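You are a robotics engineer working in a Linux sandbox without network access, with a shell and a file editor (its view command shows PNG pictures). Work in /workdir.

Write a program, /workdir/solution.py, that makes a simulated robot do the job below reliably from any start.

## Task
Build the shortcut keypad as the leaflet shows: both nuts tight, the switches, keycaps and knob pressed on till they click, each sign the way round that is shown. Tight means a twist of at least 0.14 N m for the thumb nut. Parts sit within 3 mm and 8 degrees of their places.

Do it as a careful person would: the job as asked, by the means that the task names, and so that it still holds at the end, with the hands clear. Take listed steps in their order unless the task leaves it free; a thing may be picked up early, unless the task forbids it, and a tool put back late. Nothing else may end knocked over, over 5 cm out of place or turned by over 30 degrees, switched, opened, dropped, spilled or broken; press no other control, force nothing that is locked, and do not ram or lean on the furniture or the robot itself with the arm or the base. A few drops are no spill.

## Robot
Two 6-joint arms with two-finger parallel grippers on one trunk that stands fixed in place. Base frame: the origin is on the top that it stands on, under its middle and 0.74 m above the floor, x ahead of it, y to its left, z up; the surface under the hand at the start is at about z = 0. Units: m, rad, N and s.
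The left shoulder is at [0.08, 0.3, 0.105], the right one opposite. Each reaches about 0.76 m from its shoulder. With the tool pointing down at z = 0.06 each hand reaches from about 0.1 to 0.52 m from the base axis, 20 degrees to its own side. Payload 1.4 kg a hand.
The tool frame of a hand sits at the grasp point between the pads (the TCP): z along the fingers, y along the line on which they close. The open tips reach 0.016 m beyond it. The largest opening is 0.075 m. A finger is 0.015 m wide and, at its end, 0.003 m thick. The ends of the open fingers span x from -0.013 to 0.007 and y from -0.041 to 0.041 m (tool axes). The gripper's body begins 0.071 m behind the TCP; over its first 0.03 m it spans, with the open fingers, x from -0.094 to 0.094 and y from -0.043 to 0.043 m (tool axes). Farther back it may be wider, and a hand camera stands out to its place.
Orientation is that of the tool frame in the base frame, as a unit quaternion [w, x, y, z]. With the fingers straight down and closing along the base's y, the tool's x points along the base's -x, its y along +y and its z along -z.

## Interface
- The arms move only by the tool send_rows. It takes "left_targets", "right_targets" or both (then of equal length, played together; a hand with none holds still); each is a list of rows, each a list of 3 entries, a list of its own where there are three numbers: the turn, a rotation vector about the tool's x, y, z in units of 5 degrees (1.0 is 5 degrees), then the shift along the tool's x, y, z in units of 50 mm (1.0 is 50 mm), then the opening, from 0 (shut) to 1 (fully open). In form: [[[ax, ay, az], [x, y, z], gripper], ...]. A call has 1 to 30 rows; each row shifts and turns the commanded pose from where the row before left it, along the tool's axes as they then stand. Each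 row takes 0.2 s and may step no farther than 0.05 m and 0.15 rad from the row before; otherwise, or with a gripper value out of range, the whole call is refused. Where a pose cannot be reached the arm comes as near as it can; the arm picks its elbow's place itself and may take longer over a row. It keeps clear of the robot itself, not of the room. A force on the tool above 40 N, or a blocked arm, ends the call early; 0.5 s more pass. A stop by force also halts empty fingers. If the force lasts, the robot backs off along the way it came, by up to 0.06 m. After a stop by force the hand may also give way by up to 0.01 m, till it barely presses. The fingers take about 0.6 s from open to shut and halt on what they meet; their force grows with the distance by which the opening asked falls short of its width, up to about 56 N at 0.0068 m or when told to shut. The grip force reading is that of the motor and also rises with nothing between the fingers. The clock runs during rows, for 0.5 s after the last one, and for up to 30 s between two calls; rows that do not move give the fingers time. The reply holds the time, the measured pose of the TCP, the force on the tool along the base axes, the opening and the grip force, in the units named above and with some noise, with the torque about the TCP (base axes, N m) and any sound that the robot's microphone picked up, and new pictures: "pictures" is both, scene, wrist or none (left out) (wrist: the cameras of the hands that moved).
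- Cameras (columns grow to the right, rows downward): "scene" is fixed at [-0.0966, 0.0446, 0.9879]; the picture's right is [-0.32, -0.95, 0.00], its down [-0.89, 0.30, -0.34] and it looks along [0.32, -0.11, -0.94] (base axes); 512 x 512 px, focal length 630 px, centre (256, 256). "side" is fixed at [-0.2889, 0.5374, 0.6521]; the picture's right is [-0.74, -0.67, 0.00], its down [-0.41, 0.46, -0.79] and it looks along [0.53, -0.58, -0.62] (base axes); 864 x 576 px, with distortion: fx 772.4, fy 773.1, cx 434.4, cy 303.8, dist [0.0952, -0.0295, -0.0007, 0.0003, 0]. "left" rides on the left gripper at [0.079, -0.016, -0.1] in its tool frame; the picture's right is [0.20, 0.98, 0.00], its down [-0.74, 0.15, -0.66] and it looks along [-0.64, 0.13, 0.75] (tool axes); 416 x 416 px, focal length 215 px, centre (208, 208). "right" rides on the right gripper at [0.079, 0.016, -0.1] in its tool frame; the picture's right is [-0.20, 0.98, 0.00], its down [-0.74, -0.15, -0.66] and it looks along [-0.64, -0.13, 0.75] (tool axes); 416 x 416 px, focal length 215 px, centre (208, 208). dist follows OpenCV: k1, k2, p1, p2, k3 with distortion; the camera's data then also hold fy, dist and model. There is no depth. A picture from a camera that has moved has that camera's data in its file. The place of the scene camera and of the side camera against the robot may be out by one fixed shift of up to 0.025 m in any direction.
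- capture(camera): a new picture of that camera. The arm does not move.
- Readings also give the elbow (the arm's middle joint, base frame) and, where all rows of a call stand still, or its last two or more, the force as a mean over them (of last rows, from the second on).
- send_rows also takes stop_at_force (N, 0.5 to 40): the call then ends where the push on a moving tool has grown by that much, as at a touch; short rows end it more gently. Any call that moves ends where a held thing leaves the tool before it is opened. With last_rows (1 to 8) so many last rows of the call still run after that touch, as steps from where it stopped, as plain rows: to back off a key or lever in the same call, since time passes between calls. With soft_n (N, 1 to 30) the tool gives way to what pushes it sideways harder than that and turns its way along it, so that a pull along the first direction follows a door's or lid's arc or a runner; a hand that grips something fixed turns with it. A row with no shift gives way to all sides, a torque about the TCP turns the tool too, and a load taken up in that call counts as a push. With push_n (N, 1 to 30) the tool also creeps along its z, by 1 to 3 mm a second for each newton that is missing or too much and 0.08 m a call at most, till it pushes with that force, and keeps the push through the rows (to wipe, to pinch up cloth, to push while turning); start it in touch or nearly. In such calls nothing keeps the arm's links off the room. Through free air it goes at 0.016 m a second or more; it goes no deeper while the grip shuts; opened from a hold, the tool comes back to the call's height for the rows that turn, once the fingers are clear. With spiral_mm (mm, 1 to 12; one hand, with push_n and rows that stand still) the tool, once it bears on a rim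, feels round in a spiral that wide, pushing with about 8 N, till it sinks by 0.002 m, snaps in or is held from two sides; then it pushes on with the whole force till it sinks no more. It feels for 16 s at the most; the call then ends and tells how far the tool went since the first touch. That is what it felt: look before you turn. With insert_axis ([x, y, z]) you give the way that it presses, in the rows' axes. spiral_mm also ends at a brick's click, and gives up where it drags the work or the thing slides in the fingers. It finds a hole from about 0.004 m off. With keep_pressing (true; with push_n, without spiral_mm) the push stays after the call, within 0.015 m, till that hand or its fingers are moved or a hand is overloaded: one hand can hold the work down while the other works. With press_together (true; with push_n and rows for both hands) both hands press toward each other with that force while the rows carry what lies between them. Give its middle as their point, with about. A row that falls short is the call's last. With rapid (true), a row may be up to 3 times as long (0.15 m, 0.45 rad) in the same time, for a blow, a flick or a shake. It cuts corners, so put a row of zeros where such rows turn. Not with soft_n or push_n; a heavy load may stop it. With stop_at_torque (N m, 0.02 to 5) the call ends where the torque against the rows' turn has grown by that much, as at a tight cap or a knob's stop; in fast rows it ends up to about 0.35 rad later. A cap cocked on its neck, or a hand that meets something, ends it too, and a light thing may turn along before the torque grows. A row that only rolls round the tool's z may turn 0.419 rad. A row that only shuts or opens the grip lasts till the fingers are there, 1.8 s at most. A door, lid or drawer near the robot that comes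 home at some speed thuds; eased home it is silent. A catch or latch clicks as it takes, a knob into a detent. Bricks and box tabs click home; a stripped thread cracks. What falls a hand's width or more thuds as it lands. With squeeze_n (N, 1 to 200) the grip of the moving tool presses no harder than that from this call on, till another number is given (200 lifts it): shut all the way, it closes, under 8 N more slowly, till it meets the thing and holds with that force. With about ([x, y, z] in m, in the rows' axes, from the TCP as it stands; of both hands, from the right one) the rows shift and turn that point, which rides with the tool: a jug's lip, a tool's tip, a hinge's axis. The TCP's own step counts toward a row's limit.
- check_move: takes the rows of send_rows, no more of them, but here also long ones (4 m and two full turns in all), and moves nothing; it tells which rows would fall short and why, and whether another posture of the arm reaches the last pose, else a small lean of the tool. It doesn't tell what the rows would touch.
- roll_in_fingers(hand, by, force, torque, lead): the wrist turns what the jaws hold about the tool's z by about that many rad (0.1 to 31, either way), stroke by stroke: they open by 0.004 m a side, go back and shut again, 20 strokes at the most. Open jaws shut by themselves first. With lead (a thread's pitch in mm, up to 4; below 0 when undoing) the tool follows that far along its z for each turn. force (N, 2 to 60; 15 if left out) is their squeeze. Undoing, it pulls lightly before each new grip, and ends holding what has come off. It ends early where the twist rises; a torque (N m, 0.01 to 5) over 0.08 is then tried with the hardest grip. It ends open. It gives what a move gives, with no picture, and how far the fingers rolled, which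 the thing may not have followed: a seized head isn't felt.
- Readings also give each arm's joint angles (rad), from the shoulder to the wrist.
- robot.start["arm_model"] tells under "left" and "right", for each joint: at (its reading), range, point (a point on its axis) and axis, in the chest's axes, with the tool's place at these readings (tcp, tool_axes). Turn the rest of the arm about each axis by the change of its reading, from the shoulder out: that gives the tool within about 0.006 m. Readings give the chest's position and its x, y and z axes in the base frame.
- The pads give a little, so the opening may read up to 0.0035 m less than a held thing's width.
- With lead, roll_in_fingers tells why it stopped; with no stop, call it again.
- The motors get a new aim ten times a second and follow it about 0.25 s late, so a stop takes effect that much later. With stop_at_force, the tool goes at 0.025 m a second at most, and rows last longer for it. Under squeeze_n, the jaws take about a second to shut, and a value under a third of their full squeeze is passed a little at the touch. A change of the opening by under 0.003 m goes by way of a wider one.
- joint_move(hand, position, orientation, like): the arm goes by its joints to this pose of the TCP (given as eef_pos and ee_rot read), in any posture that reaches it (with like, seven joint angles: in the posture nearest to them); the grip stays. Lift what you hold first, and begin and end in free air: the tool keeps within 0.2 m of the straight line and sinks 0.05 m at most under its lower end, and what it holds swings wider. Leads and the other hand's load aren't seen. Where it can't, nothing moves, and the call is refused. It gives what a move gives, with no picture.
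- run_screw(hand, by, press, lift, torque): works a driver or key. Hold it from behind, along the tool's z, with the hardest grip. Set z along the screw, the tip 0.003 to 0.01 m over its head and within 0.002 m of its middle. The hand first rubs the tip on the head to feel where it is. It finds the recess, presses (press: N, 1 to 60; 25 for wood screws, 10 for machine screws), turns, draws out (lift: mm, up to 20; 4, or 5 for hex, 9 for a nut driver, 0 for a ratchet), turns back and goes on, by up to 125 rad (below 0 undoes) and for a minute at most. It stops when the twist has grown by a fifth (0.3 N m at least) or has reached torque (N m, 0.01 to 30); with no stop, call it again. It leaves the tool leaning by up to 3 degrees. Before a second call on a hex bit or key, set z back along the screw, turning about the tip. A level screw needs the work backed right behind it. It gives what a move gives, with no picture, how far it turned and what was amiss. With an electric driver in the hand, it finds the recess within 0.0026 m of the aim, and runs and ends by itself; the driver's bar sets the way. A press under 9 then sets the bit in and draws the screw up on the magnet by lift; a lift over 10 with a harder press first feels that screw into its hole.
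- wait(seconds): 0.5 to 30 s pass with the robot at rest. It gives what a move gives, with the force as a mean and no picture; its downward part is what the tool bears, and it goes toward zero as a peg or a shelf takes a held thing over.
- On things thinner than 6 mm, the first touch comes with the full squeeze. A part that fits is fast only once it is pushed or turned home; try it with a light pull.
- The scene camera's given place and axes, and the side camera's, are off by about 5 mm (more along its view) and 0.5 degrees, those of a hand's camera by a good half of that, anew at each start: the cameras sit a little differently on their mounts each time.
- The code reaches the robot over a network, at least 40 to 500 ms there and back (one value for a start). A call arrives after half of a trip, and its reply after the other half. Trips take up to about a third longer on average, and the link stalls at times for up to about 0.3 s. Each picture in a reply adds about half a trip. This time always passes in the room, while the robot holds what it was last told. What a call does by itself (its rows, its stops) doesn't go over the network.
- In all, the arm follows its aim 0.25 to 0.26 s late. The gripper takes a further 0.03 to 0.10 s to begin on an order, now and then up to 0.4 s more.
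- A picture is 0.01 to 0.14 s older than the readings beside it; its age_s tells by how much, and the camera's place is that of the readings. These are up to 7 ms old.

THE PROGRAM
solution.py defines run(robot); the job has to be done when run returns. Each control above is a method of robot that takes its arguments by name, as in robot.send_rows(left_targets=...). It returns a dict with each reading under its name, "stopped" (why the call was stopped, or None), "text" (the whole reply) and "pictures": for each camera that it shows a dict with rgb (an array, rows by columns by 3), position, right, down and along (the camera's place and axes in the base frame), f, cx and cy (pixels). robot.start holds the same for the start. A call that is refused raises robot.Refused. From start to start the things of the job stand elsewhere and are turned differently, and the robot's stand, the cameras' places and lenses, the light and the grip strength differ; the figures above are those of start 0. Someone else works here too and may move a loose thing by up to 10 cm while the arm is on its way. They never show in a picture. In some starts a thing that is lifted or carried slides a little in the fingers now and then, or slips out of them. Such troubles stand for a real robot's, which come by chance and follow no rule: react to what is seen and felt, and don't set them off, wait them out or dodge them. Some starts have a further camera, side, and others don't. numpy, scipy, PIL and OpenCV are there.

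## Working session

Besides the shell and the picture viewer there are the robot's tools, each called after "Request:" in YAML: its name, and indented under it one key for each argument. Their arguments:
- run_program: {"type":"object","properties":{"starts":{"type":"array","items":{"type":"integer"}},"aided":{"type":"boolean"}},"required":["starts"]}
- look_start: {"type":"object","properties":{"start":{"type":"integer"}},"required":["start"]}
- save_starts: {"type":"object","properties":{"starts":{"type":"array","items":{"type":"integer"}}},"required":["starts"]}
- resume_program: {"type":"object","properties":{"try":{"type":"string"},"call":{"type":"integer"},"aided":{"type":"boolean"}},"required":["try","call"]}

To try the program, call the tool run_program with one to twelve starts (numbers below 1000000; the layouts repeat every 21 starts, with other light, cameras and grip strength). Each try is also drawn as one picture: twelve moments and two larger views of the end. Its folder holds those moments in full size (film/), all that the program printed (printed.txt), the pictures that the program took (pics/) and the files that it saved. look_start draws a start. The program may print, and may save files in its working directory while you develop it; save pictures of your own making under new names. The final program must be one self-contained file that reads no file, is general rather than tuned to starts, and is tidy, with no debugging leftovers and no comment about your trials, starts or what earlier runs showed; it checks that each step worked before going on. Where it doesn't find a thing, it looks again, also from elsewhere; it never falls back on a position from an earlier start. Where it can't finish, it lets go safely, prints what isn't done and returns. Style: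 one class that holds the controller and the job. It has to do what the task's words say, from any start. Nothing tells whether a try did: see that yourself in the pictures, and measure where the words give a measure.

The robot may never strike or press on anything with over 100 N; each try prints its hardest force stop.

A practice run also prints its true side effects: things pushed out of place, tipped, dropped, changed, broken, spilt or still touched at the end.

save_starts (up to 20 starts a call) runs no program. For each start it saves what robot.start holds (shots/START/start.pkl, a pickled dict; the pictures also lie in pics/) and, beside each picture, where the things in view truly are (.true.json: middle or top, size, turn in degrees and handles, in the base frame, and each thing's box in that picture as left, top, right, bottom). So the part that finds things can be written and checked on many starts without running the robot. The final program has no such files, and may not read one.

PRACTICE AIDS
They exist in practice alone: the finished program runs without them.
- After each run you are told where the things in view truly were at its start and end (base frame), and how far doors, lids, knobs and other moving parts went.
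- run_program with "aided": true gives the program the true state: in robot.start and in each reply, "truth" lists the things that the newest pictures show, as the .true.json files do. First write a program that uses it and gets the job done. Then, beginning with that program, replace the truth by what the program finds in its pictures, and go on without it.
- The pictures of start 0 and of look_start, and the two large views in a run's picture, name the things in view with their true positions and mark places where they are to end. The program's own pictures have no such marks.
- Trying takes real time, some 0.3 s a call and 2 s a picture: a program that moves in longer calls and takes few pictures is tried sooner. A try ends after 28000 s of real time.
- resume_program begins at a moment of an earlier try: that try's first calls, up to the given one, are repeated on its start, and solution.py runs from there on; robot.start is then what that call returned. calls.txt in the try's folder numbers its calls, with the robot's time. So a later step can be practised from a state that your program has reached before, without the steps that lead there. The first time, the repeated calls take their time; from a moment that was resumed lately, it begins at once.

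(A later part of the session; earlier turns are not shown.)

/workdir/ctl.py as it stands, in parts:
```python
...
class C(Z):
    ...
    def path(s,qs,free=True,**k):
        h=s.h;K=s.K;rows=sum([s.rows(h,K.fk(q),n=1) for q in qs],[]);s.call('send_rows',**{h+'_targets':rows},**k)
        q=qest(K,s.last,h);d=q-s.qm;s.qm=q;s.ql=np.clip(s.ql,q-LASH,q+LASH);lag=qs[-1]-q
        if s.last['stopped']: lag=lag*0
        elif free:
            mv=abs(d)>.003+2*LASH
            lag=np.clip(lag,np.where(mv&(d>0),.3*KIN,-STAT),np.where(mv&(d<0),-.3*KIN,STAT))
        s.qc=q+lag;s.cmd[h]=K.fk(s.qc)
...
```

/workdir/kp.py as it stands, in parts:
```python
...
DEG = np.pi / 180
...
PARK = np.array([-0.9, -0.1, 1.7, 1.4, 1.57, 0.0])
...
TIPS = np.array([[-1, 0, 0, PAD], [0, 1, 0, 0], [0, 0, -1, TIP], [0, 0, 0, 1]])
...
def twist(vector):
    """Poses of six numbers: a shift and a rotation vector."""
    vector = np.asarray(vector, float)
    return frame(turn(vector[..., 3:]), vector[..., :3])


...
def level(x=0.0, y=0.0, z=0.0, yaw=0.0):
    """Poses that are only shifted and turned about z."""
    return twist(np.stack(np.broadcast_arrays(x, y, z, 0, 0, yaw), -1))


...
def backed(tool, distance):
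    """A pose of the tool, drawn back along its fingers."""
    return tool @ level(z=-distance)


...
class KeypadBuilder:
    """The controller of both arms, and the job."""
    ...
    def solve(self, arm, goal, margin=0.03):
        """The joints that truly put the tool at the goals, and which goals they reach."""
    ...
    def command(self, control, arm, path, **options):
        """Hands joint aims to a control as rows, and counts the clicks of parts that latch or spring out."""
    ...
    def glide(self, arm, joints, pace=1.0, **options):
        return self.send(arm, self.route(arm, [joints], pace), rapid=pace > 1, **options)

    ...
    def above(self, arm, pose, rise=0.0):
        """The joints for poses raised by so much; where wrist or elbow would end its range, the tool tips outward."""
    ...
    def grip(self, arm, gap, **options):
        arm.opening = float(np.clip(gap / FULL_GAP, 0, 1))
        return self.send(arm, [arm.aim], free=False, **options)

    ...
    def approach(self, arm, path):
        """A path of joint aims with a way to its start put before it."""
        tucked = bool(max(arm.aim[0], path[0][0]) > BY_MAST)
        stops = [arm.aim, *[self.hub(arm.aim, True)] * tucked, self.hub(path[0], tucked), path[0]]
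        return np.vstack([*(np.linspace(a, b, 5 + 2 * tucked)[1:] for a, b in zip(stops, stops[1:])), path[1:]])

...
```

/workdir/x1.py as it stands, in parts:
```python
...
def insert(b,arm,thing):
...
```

```bash
cd /workdir; cat > solution.py <<'E'
import sys
sys.path.insert(0,'/workdir')
from kp import *
def run(robot):
    b=KeypadBuilder(robot)
    for arm in b.arms:
        b.glide(arm,PARK); b.grip(arm,0)
    for arm in b.arms:
        for P in [(0.045,0.238,0.003),(0.065,0.232,0.014)]:
            for lean in (35,55):
                out=[];why=Counter()
                for az in range(-120,61,30):
                    for flip in (0,1):
                        tool=level(*P,(az-90)*DEG)@twist([0,0,0,-lean*DEG,0,0])@level(yaw=flip*np.pi)@inv(TIPS)
                        j,ok=b.solve(arm,np.array([level(z=.08)@backed(tool,.04),backed(tool,.04),backed(tool,.02),tool]))
                        if not ok.all(): continue
                        t=b.command(robot.check_move,arm,b.approach(arm,j))['text']
                        good='every row is in reach' in t
                        out.append('%d/%d:%s'%(az,flip,'OK' if good else 'no'))
                        if not good: last=t
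                print(arm.name,P,lean,' '.join(out))
        print(last[:500])
E
```

```text
(no output)
```

Request:
run_program:
  starts: [430]
  aided: true

```text
start 430: the program crashed; ended at 7 s after 4 calls; force stops 0; side effects: none; picture: runs/083_start430/film.png
truly, at the start (base frame, m): keypad base middle [0.246, 0.096, 0.019], turned -91.0 degrees; circuit board middle [0.38, 0.178, 0.017], turned 73.0 degrees; switch plate middle [0.429, 0.093, 0.012], turned -93.0 degrees; thumb nut middle [0.239, 0.367, 0.007], turned -111.0 degrees; thumb nut middle [0.116, 0.243, 0.007], turned 99.0 degrees; red key switch middle [0.231, 0.43, 0.008], turned -119.0 degrees; blue key switch middle [0.3, 0.349, 0.008], turned 20.0 degrees; yellow key switch middle [0.219, 0.242, 0.008], turned 117.0 degrees; green key switch middle [0.151, 0.341, 0.008], turned 16.0 degrees; brown key switch middle [0.27, 0.307, 0.008], turned -2.0 degrees; teal keycap middle [0.195, -0.076, 0.006], turned 63.0 degrees; orange keycap middle [0.23, -0.237, 0.006], turned -108.0 degrees; purple keycap middle [0.078, -0.132, 0.006], turned -36.0 degrees; pink keycap middle [0.321, -0.15, 0.006], turned 155.0 degrees; cream keycap middle [0.277, -0.095, 0.006], turned 152.0 degrees; knurled knob middle [0.351, -0.073, 0.009], turned 125.0 degrees
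truly, at the end (base frame, m): keypad base middle [0.246, 0.096, 0.019], turned -91.0 degrees; circuit board middle [0.38, 0.178, 0.017], turned 73.0 degrees; switch plate middle [0.429, 0.093, 0.012], turned -93.0 degrees; thumb nut middle [0.239, 0.367, 0.007], turned -111.0 degrees; thumb nut middle [0.116, 0.243, 0.007], turned 99.0 degrees; red key switch middle [0.231, 0.43, 0.008], turned -119.0 degrees; blue key switch middle [0.3, 0.349, 0.008], turned 20.0 degrees; yellow key switch middle [0.219, 0.242, 0.008], turned 117.0 degrees; green key switch middle [0.151, 0.341, 0.008], turned 16.0 degrees; brown key switch middle [0.27, 0.307, 0.008], turned -2.0 degrees; teal keycap middle [0.195, -0.076, 0.006], turned 63.0 degrees; orange keycap middle [0.23, -0.237, 0.006], turned -108.0 degrees; purple keycap middle [0.078, -0.132, 0.006], turned -36.0 degrees; pink keycap middle [0.321, -0.15, 0.006], turned 155.0 degrees; cream keycap middle [0.277, -0.095, 0.006], turned 152.0 degrees; knurled knob middle [0.351, -0.073, 0.009], turned 125.0 degrees
left (0.045, 0.238, 0.003) 35 
left (0.045, 0.238, 0.003) 55 
left (0.065, 0.232, 0.014) 35 
left (0.065, 0.232, 0.014) 55 
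Traceback (most recent call last):
  File "solution.py", line 22, in run
    print(last[:500])
          ^^^^
UnboundLocalError: cannot access local variable 'last' where it is not associated with a value
```

```bash
cd /workdir && cp solution.py exp082.py && cp final_079.py solution.py && sed -n '/    def route/,/    def above/p;/    def grip(/,/# ----.* pictures/p' solution.py
```

```text
    def route(self, arm, stops, pace=1.0):
        """Aims on straight lines in joint space, the last beyond the goal by what friction will take."""
        last = stops[-1] - ([arm.link] + list(stops))[-2]
        stops, path = [arm.aim, *stops[:-1], stops[-1] + np.tanh(last / 0.01) * (SLIDE + BACKLASH)], []
        for start, goal in zip(stops, stops[1:]):
            count = 20 * (norm(self.steps(arm, np.linspace(start, goal, 21)), axis=2) / [0.04, 0.135]).max()
            path += [*np.linspace(start, goal, int(count / pace) + 2)[1:], goal]
        return path[:-1]

    def glide(self, arm, joints, pace=1.0, **options):
        return self.send(arm, self.route(arm, [joints], pace), rapid=pace > 1, **options)

    def move(self, arm, pose, **options):
        return self.glide(arm, self.above(arm, pose)[0], **options)

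    def above(self, arm, pose, rise=0.0):
    def grip(self, arm, gap, **options):
        arm.opening = float(np.clip(gap / FULL_GAP, 0, 1))
        return self.send(arm, [arm.aim], free=False, **options)

    def landing(self, arm, offset, height, joints=None):
        """The joints that bring a frame on the tool to a height by the shoulder alone."""
        joints = (arm.link if joints is None else joints).copy()
        for _ in range(3):
            joints[1] += (height - (self.tool(arm, joints) @ offset)[2, 3]) / self.jacobian(arm, joints, offset)[2, 1]
        return joints

    def hover(self, arm, offset, goal, rise, **options):
        """Goes to where the shoulder alone has to sink by so much to bring a frame on the tool to the goal."""
        joints = self.above(arm, goal @ inv(offset))[0]
        return self.glide(arm, self.landing(arm, offset, goal[2, 3] + rise, joints), **options)

    def trim(self, arm, goal, tolerance, band, offset=np.eye(4), rise=0.0, lever=0.0):
        """Nudges single joints past their friction till a frame on the tool is at a goal, or would sink onto it
        from a rise.  The height has to be right within a band, and a turn about z counts by how far it moves
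        the end of the lever."""
        for _ in range(10):
            joints = self.landing(arm, offset, goal[2, 3]) if rise else arm.link
            pose, jacobian = self.tool(arm, joints) @ offset, self.jacobian(arm, joints, offset)
            error = np.r_[(goal - pose)[:3, 3], 0, 0, wrap(heading(goal) - heading(pose))]
            askew = abs(error[5]) * lever > 2 * tolerance
            step, used = np.zeros(6), [0, 1, 2] + [5] * bool(askew)
            if askew or norm(error[:2]) > tolerance or abs(error[2]) > band:
                step[used] = np.linalg.solve(jacobian[np.ix_(used, used)], error[used])
                step[:3] *= abs(step[:3]) * norm(jacobian[:3, :3].T / [tolerance, tolerance, band], axis=1) > 0.7
            if rise:
                step[1] = 0
                lift = self.landing(arm, offset, goal[2, 3] + rise, arm.link + step)[1] - arm.link[1]
                step[1] = lift * (abs(lift * jacobian[2, 1]) > band)
            way, lag = np.sign(step), arm.aim - arm.motor
            if not step.any() or (way * lag > 2.2 * STICK).any():
                break
            slack = way * (arm.link - arm.motor) + BACKLASH
            nudge = np.maximum(way * lag + np.maximum(0.6 * abs(step), 0.3 * SLIDE), SLIDE + slack + abs(step))
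            self.send(arm, [arm.motor + np.where(step, way * nudge, lag * [1, 0.3, 0.3, 0.3, 0.3, 0.3])], free=False)

    def sink(self, arm, offset, height, force=0.0):
        """Takes a frame on the tool to a height, and so far beyond that it would push with a force.  Only the
        shoulder moves, so that friction keeps the other joints as they are."""
        height -= force * (self.jacobian(arm, arm.link, offset)[2, 1] ** 2 / STIFFNESS[1] + 0.45 * MM)
        start = arm.motor + (arm.aim - arm.motor) * [0.6, 1, 0, 0.3, 0.3, 0.3]
        end, shoulder = start.copy(), self.landing(arm, offset, height)[1]
        end[1] = shoulder + SLIDE[1] * np.sign(shoulder - arm.link[1])
        count = int(abs(height - (self.tool(arm) @ offset)[2, 3]) / (3.5 * MM)) + 2
        self.send(arm, np.linspace(start, end, count), free=False)

    def descend(self, arm, offset, height, past):
        """Sinks till a frame on the tool bears on what it should meet at a height, or is so far past it, or
        something clicks; gives how far past it has got."""
        heard = len(self.sounds)
        for force in np.arange(4, 20, 2.5):
            self.sink(arm, offset, height, force)
            push = self.push(arm)
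            sunk = height - (self.tool(arm) @ offset)[2, 3] - GIVE * push
            if push > TOUCH or sunk > past or 'snap' in self.sounds[heard:]:
                break
        return sunk

    def press(self, arm, pose, force, pace=0.12, aside=(0, 0), **options):
        """Aims at a pose and so far beyond it that the tool pushes down, and maybe aside, with a force."""
        joints = self.above(arm, pose)[0]
        torques = [*aside, -force] @ self.jacobian(arm, joints)[:3]
        return self.glide(arm, joints + torques * (1 / STIFFNESS + arm.errors[1]), pace, free=False, **options)

    # ------------------------------------------------------------------ pictures
```

```bash
cd /workdir && cat > solution.py <<'E'
import sys
sys.path.insert(0,'/workdir')
from kp import *
def run(robot):
    b=KeypadBuilder(robot)
    for arm in b.arms:
        b.glide(arm,PARK); b.grip(arm,0)
    def ask(arm,tool):
        j,ok=b.above(arm,np.array([level(z=.04)@backed(tool,.04),backed(tool,.04),backed(tool,.02),tool]))
        if not ok.all() or not b.solve(arm,tool)[1]: return None
        return b.command(robot.check_move,arm,b.approach(arm,j))['text']
    PS=[(0.045,0.238,0.003),(0.045,0.228,0.006),(0.065,0.232,0.014),(0.045,0.215,0.003)]
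    last=''
    arm=b.arms[1]
    for P in PS:
        for lean in (35,55):
            out=[]
            for az in range(45,166,30):
                for flip in (0,1):
                    t=ask(arm,level(*P,(az-90)*DEG)@twist([0,0,0,lean*DEG,0,0])@level(yaw=flip*np.pi)@inv(TIPS))
                    if t is None: continue
                    good='every row is in reach' in t
                    out.append('%d/%d:%s'%(az,flip,'OK' if good else 'no'))
                    if not good: last=t
            print(arm.name,P,lean,' '.join(out))
    print(last[:600])
    arm=b.arms[0]
    for P in PS:
        out=[]
        az=np.arctan2(0.3-P[1],0.06-P[0])/DEG
        for lean in (0,15,30,45):
            for yaw in range(0,360,45):
                t=ask(arm,level(*P,(az-90)*DEG)@twist([0,0,0,lean*DEG,0,0])@level(yaw=yaw*DEG)@inv(TIPS))
                if t is None: continue
                good='every row is in reach' in t
                out.append('%d/%d:%s'%(lean,yaw,'OK' if good else 'no'))
                if not good: last=t
        print(arm.name,P,' '.join(out))
    print(last[:600])
E
```

```text
(no output)
```

Request:
run_program:
  starts: [430]
  aided: true

```text
start 430: the program ran to its end; ended at 19 s after 128 calls; force stops 0; side effects: none; picture: runs/084_start430/film.png
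truly, at the start (base frame, m): keypad base middle [0.246, 0.096, 0.019], turned -91.0 degrees; circuit board middle [0.38, 0.178, 0.017], turned 73.0 degrees; switch plate middle [0.429, 0.093, 0.012], turned -93.0 degrees; thumb nut middle [0.239, 0.367, 0.007], turned -111.0 degrees; thumb nut middle [0.116, 0.243, 0.007], turned 99.0 degrees; red key switch middle [0.231, 0.43, 0.008], turned -119.0 degrees; blue key switch middle [0.3, 0.349, 0.008], turned 20.0 degrees; yellow key switch middle [0.219, 0.242, 0.008], turned 117.0 degrees; green key switch middle [0.151, 0.341, 0.008], turned 16.0 degrees; brown key switch middle [0.27, 0.307, 0.008], turned -2.0 degrees; teal keycap middle [0.195, -0.076, 0.006], turned 63.0 degrees; orange keycap middle [0.23, -0.237, 0.006], turned -108.0 degrees; purple keycap middle [0.078, -0.132, 0.006], turned -36.0 degrees; pink keycap middle [0.321, -0.15, 0.006], turned 155.0 degrees; cream keycap middle [0.277, -0.095, 0.006], turned 152.0 degrees; knurled knob middle [0.351, -0.073, 0.009], turned 125.0 degrees
truly, at the end (base frame, m): keypad base middle [0.246, 0.096, 0.019], turned -91.0 degrees; circuit board middle [0.38, 0.178, 0.017], turned 73.0 degrees; switch plate middle [0.429, 0.093, 0.012], turned -93.0 degrees; thumb nut middle [0.239, 0.367, 0.007], turned -111.0 degrees; thumb nut middle [0.116, 0.243, 0.007], turned 99.0 degrees; red key switch middle [0.231, 0.43, 0.008], turned -119.0 degrees; blue key switch middle [0.3, 0.349, 0.008], turned 20.0 degrees; yellow key switch middle [0.219, 0.242, 0.008], turned 117.0 degrees; green key switch middle [0.151, 0.341, 0.008], turned 16.0 degrees; brown key switch middle [0.27, 0.307, 0.008], turned -2.0 degrees; teal keycap middle [0.195, -0.076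, 0.006], turned 63.0 degrees; orange keycap middle [0.23, -0.237, 0.006], turned -108.0 degrees; purple keycap middle [0.078, -0.132, 0.006], turned -36.0 degrees; pink keycap middle [0.321, -0.15, 0.006], turned 155.0 degrees; cream keycap middle [0.277, -0.095, 0.006], turned 152.0 degrees; knurled knob middle [0.351, -0.073, 0.009], turned 125.0 degrees
right (0.045, 0.238, 0.003) 35 45/1:no 75/0:no 75/1:no 105/0:no 105/1:no 135/0:no
right (0.045, 0.238, 0.003) 55 45/1:no 75/0:no 75/1:no 105/0:no 105/1:no 135/0:no
right (0.045, 0.228, 0.006) 35 45/1:no 75/0:no 75/1:no 105/0:no 105/1:no 135/0:no
right (0.045, 0.228, 0.006) 55 45/1:no 75/0:no 75/1:no 105/0:no 105/1:no 135/0:no
right (0.065, 0.232, 0.014) 35 45/1:no 75/0:no 75/1:no 105/0:no 105/1:no 135/0:no
right (0.065, 0.232, 0.014) 55 45/1:no 75/0:no 75/1:no 105/0:no 105/1:no 135/0:no
right (0.045, 0.215, 0.003) 35 45/1:no 75/0:no 75/1:no 105/0:no 105/1:no 135/0:no
right (0.045, 0.215, 0.003) 55 45/1:no 75/0:no 75/1:no 105/0:no 105/1:no 135/0:no
right hand would fall short: row 9, 10, 11 (row 9: the arm would meet the robot's body; short by 0.019 m and 0.0 rad; no clear posture reaches the last pose from here)
left (0.045, 0.238, 0.003) 0/225:no 0/270:no 0/315:no 15/0:no 15/180:no 15/225:no 15/270:no 15/315:no 30/0:no 30/180:no 30/225:no 30/270:no 30/315:no 45/0:no 45/180:no 45/225:no 45/270:no 45/315:no
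left (0.045, 0.228, 0.006) 0/0:no 0/180:no 0/225:no 0/270:no 0/315:no 15/0:no 15/180:no 15/225:no 15/270:no 15/315:no 30/0:no 30/180:no 30/225:no 30/270:no 30/315:no 45/0:no 45/180:no 45/225:no 45/270:no 45/315:no
left (0.065, 0.232, 0.014) 0/225:no 0/270:no 0/315:no 15/0:no 15/180:no 15/225:no 15/270:no 15/315:no 30/0:no 30/180:no 30/225:no 30/270:no 30/315:no 45/0:no 45/180:no 45/225:no 45/270:no 45/315:no
left (0.045, 0.215, 0.003) 0/0:no 0/180:no 0/225:no 0/270:no 0/315:no 15/0:no 15/180:no 15/225:no 15/270:no 15/315:no 30/0:no 30/180:no 30/225:no 30/270:no 30/315:no 45/0:no 45/180:no 45/225:no 45/270:no 45/315:no
left hand would fall short: row 19, 20, 21 (row 19: the arm would meet the robot's body; short by 0.017 m and 0.105 rad; no clear posture reaches the last pose from here)
```

```bash
cd /workdir && cp solution.py exp084.py && cp final_079.py solution.py
```

```text
(no output)
```

```bash
cd /workdir && cmp solution.py final_079.py && cmp solution.py runs/081_start433/solution.py && echo "solution.py is the file run in batch 081"; grep -nE "open\(|pickle|imread|imwrite|truth|sys\.path|import kp" solution.py; python3 -m pyflakes solution.py; python - <<'E'
import glob,cv2,numpy as np,os
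num=lambda f:int(os.path.basename(f).split('_')[0])
ims=[]
for r in sorted(glob.glob('runs/081_start*')):
    f=sorted(glob.glob(r+'/pics/*.png'),key=num)[-1]
    a=cv2.imread(f)[:300]
    e=sorted(glob.glob(r+'/film/*.png'),key=os.path.getmtime)
    b=cv2.resize(cv2.imread(r+'/film.png')[400:600,1020:1220],(240,240))
    im=np.hstack([a,np.vstack([b,np.zeros((60,240,3),np.uint8)])]); cv2.putText(im,r[-3:],(430,280),0,0.9,(0,255,255),2); ims.append(im)
cv2.imwrite('view/end081.png',np.vstack([np.hstack(ims[i:i+3]) for i in range(0,12,3)]))
E
```

```text
solution.py is the file run in batch 081
python3.13: No module named pyflakes
```

View /workdir/view/end081.png

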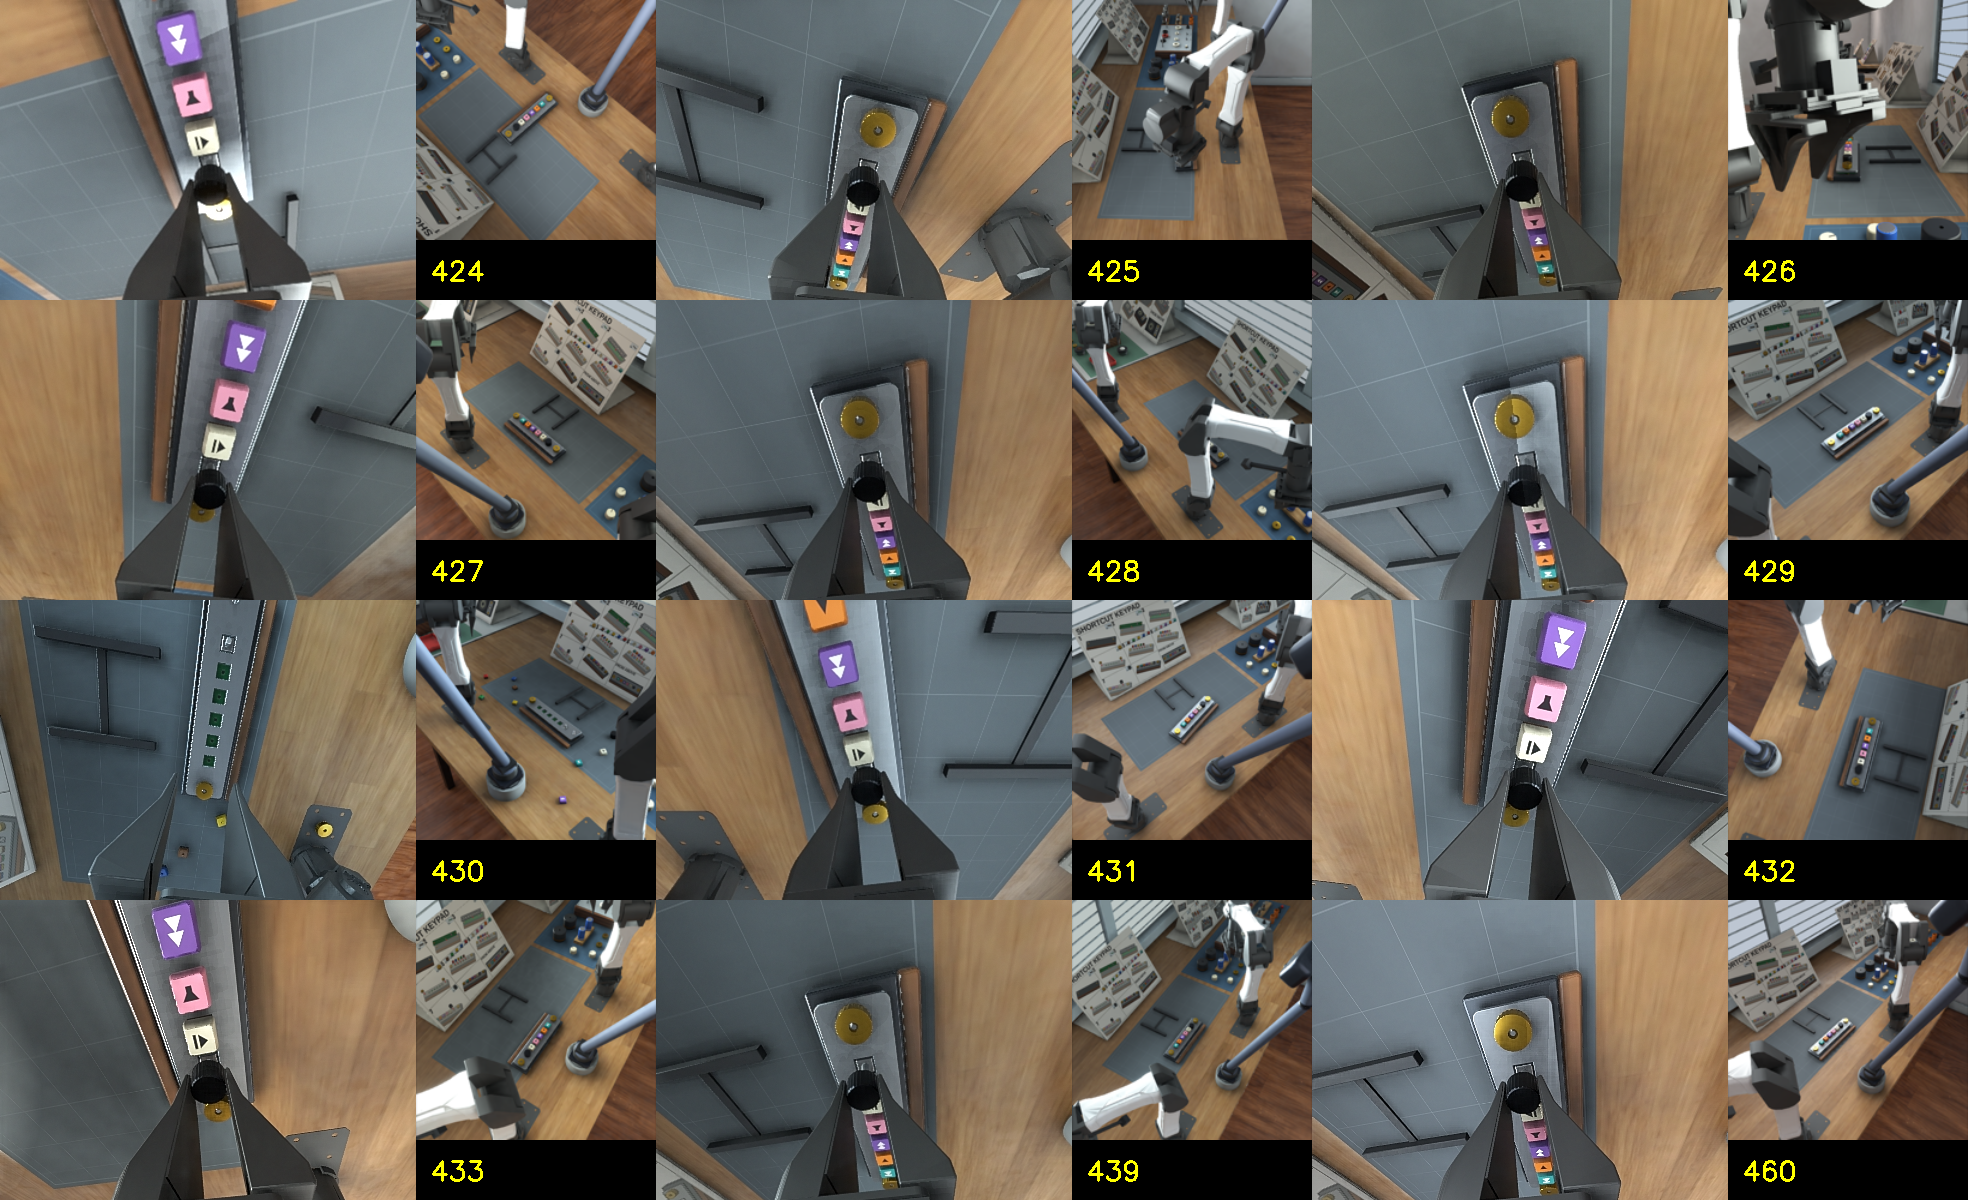

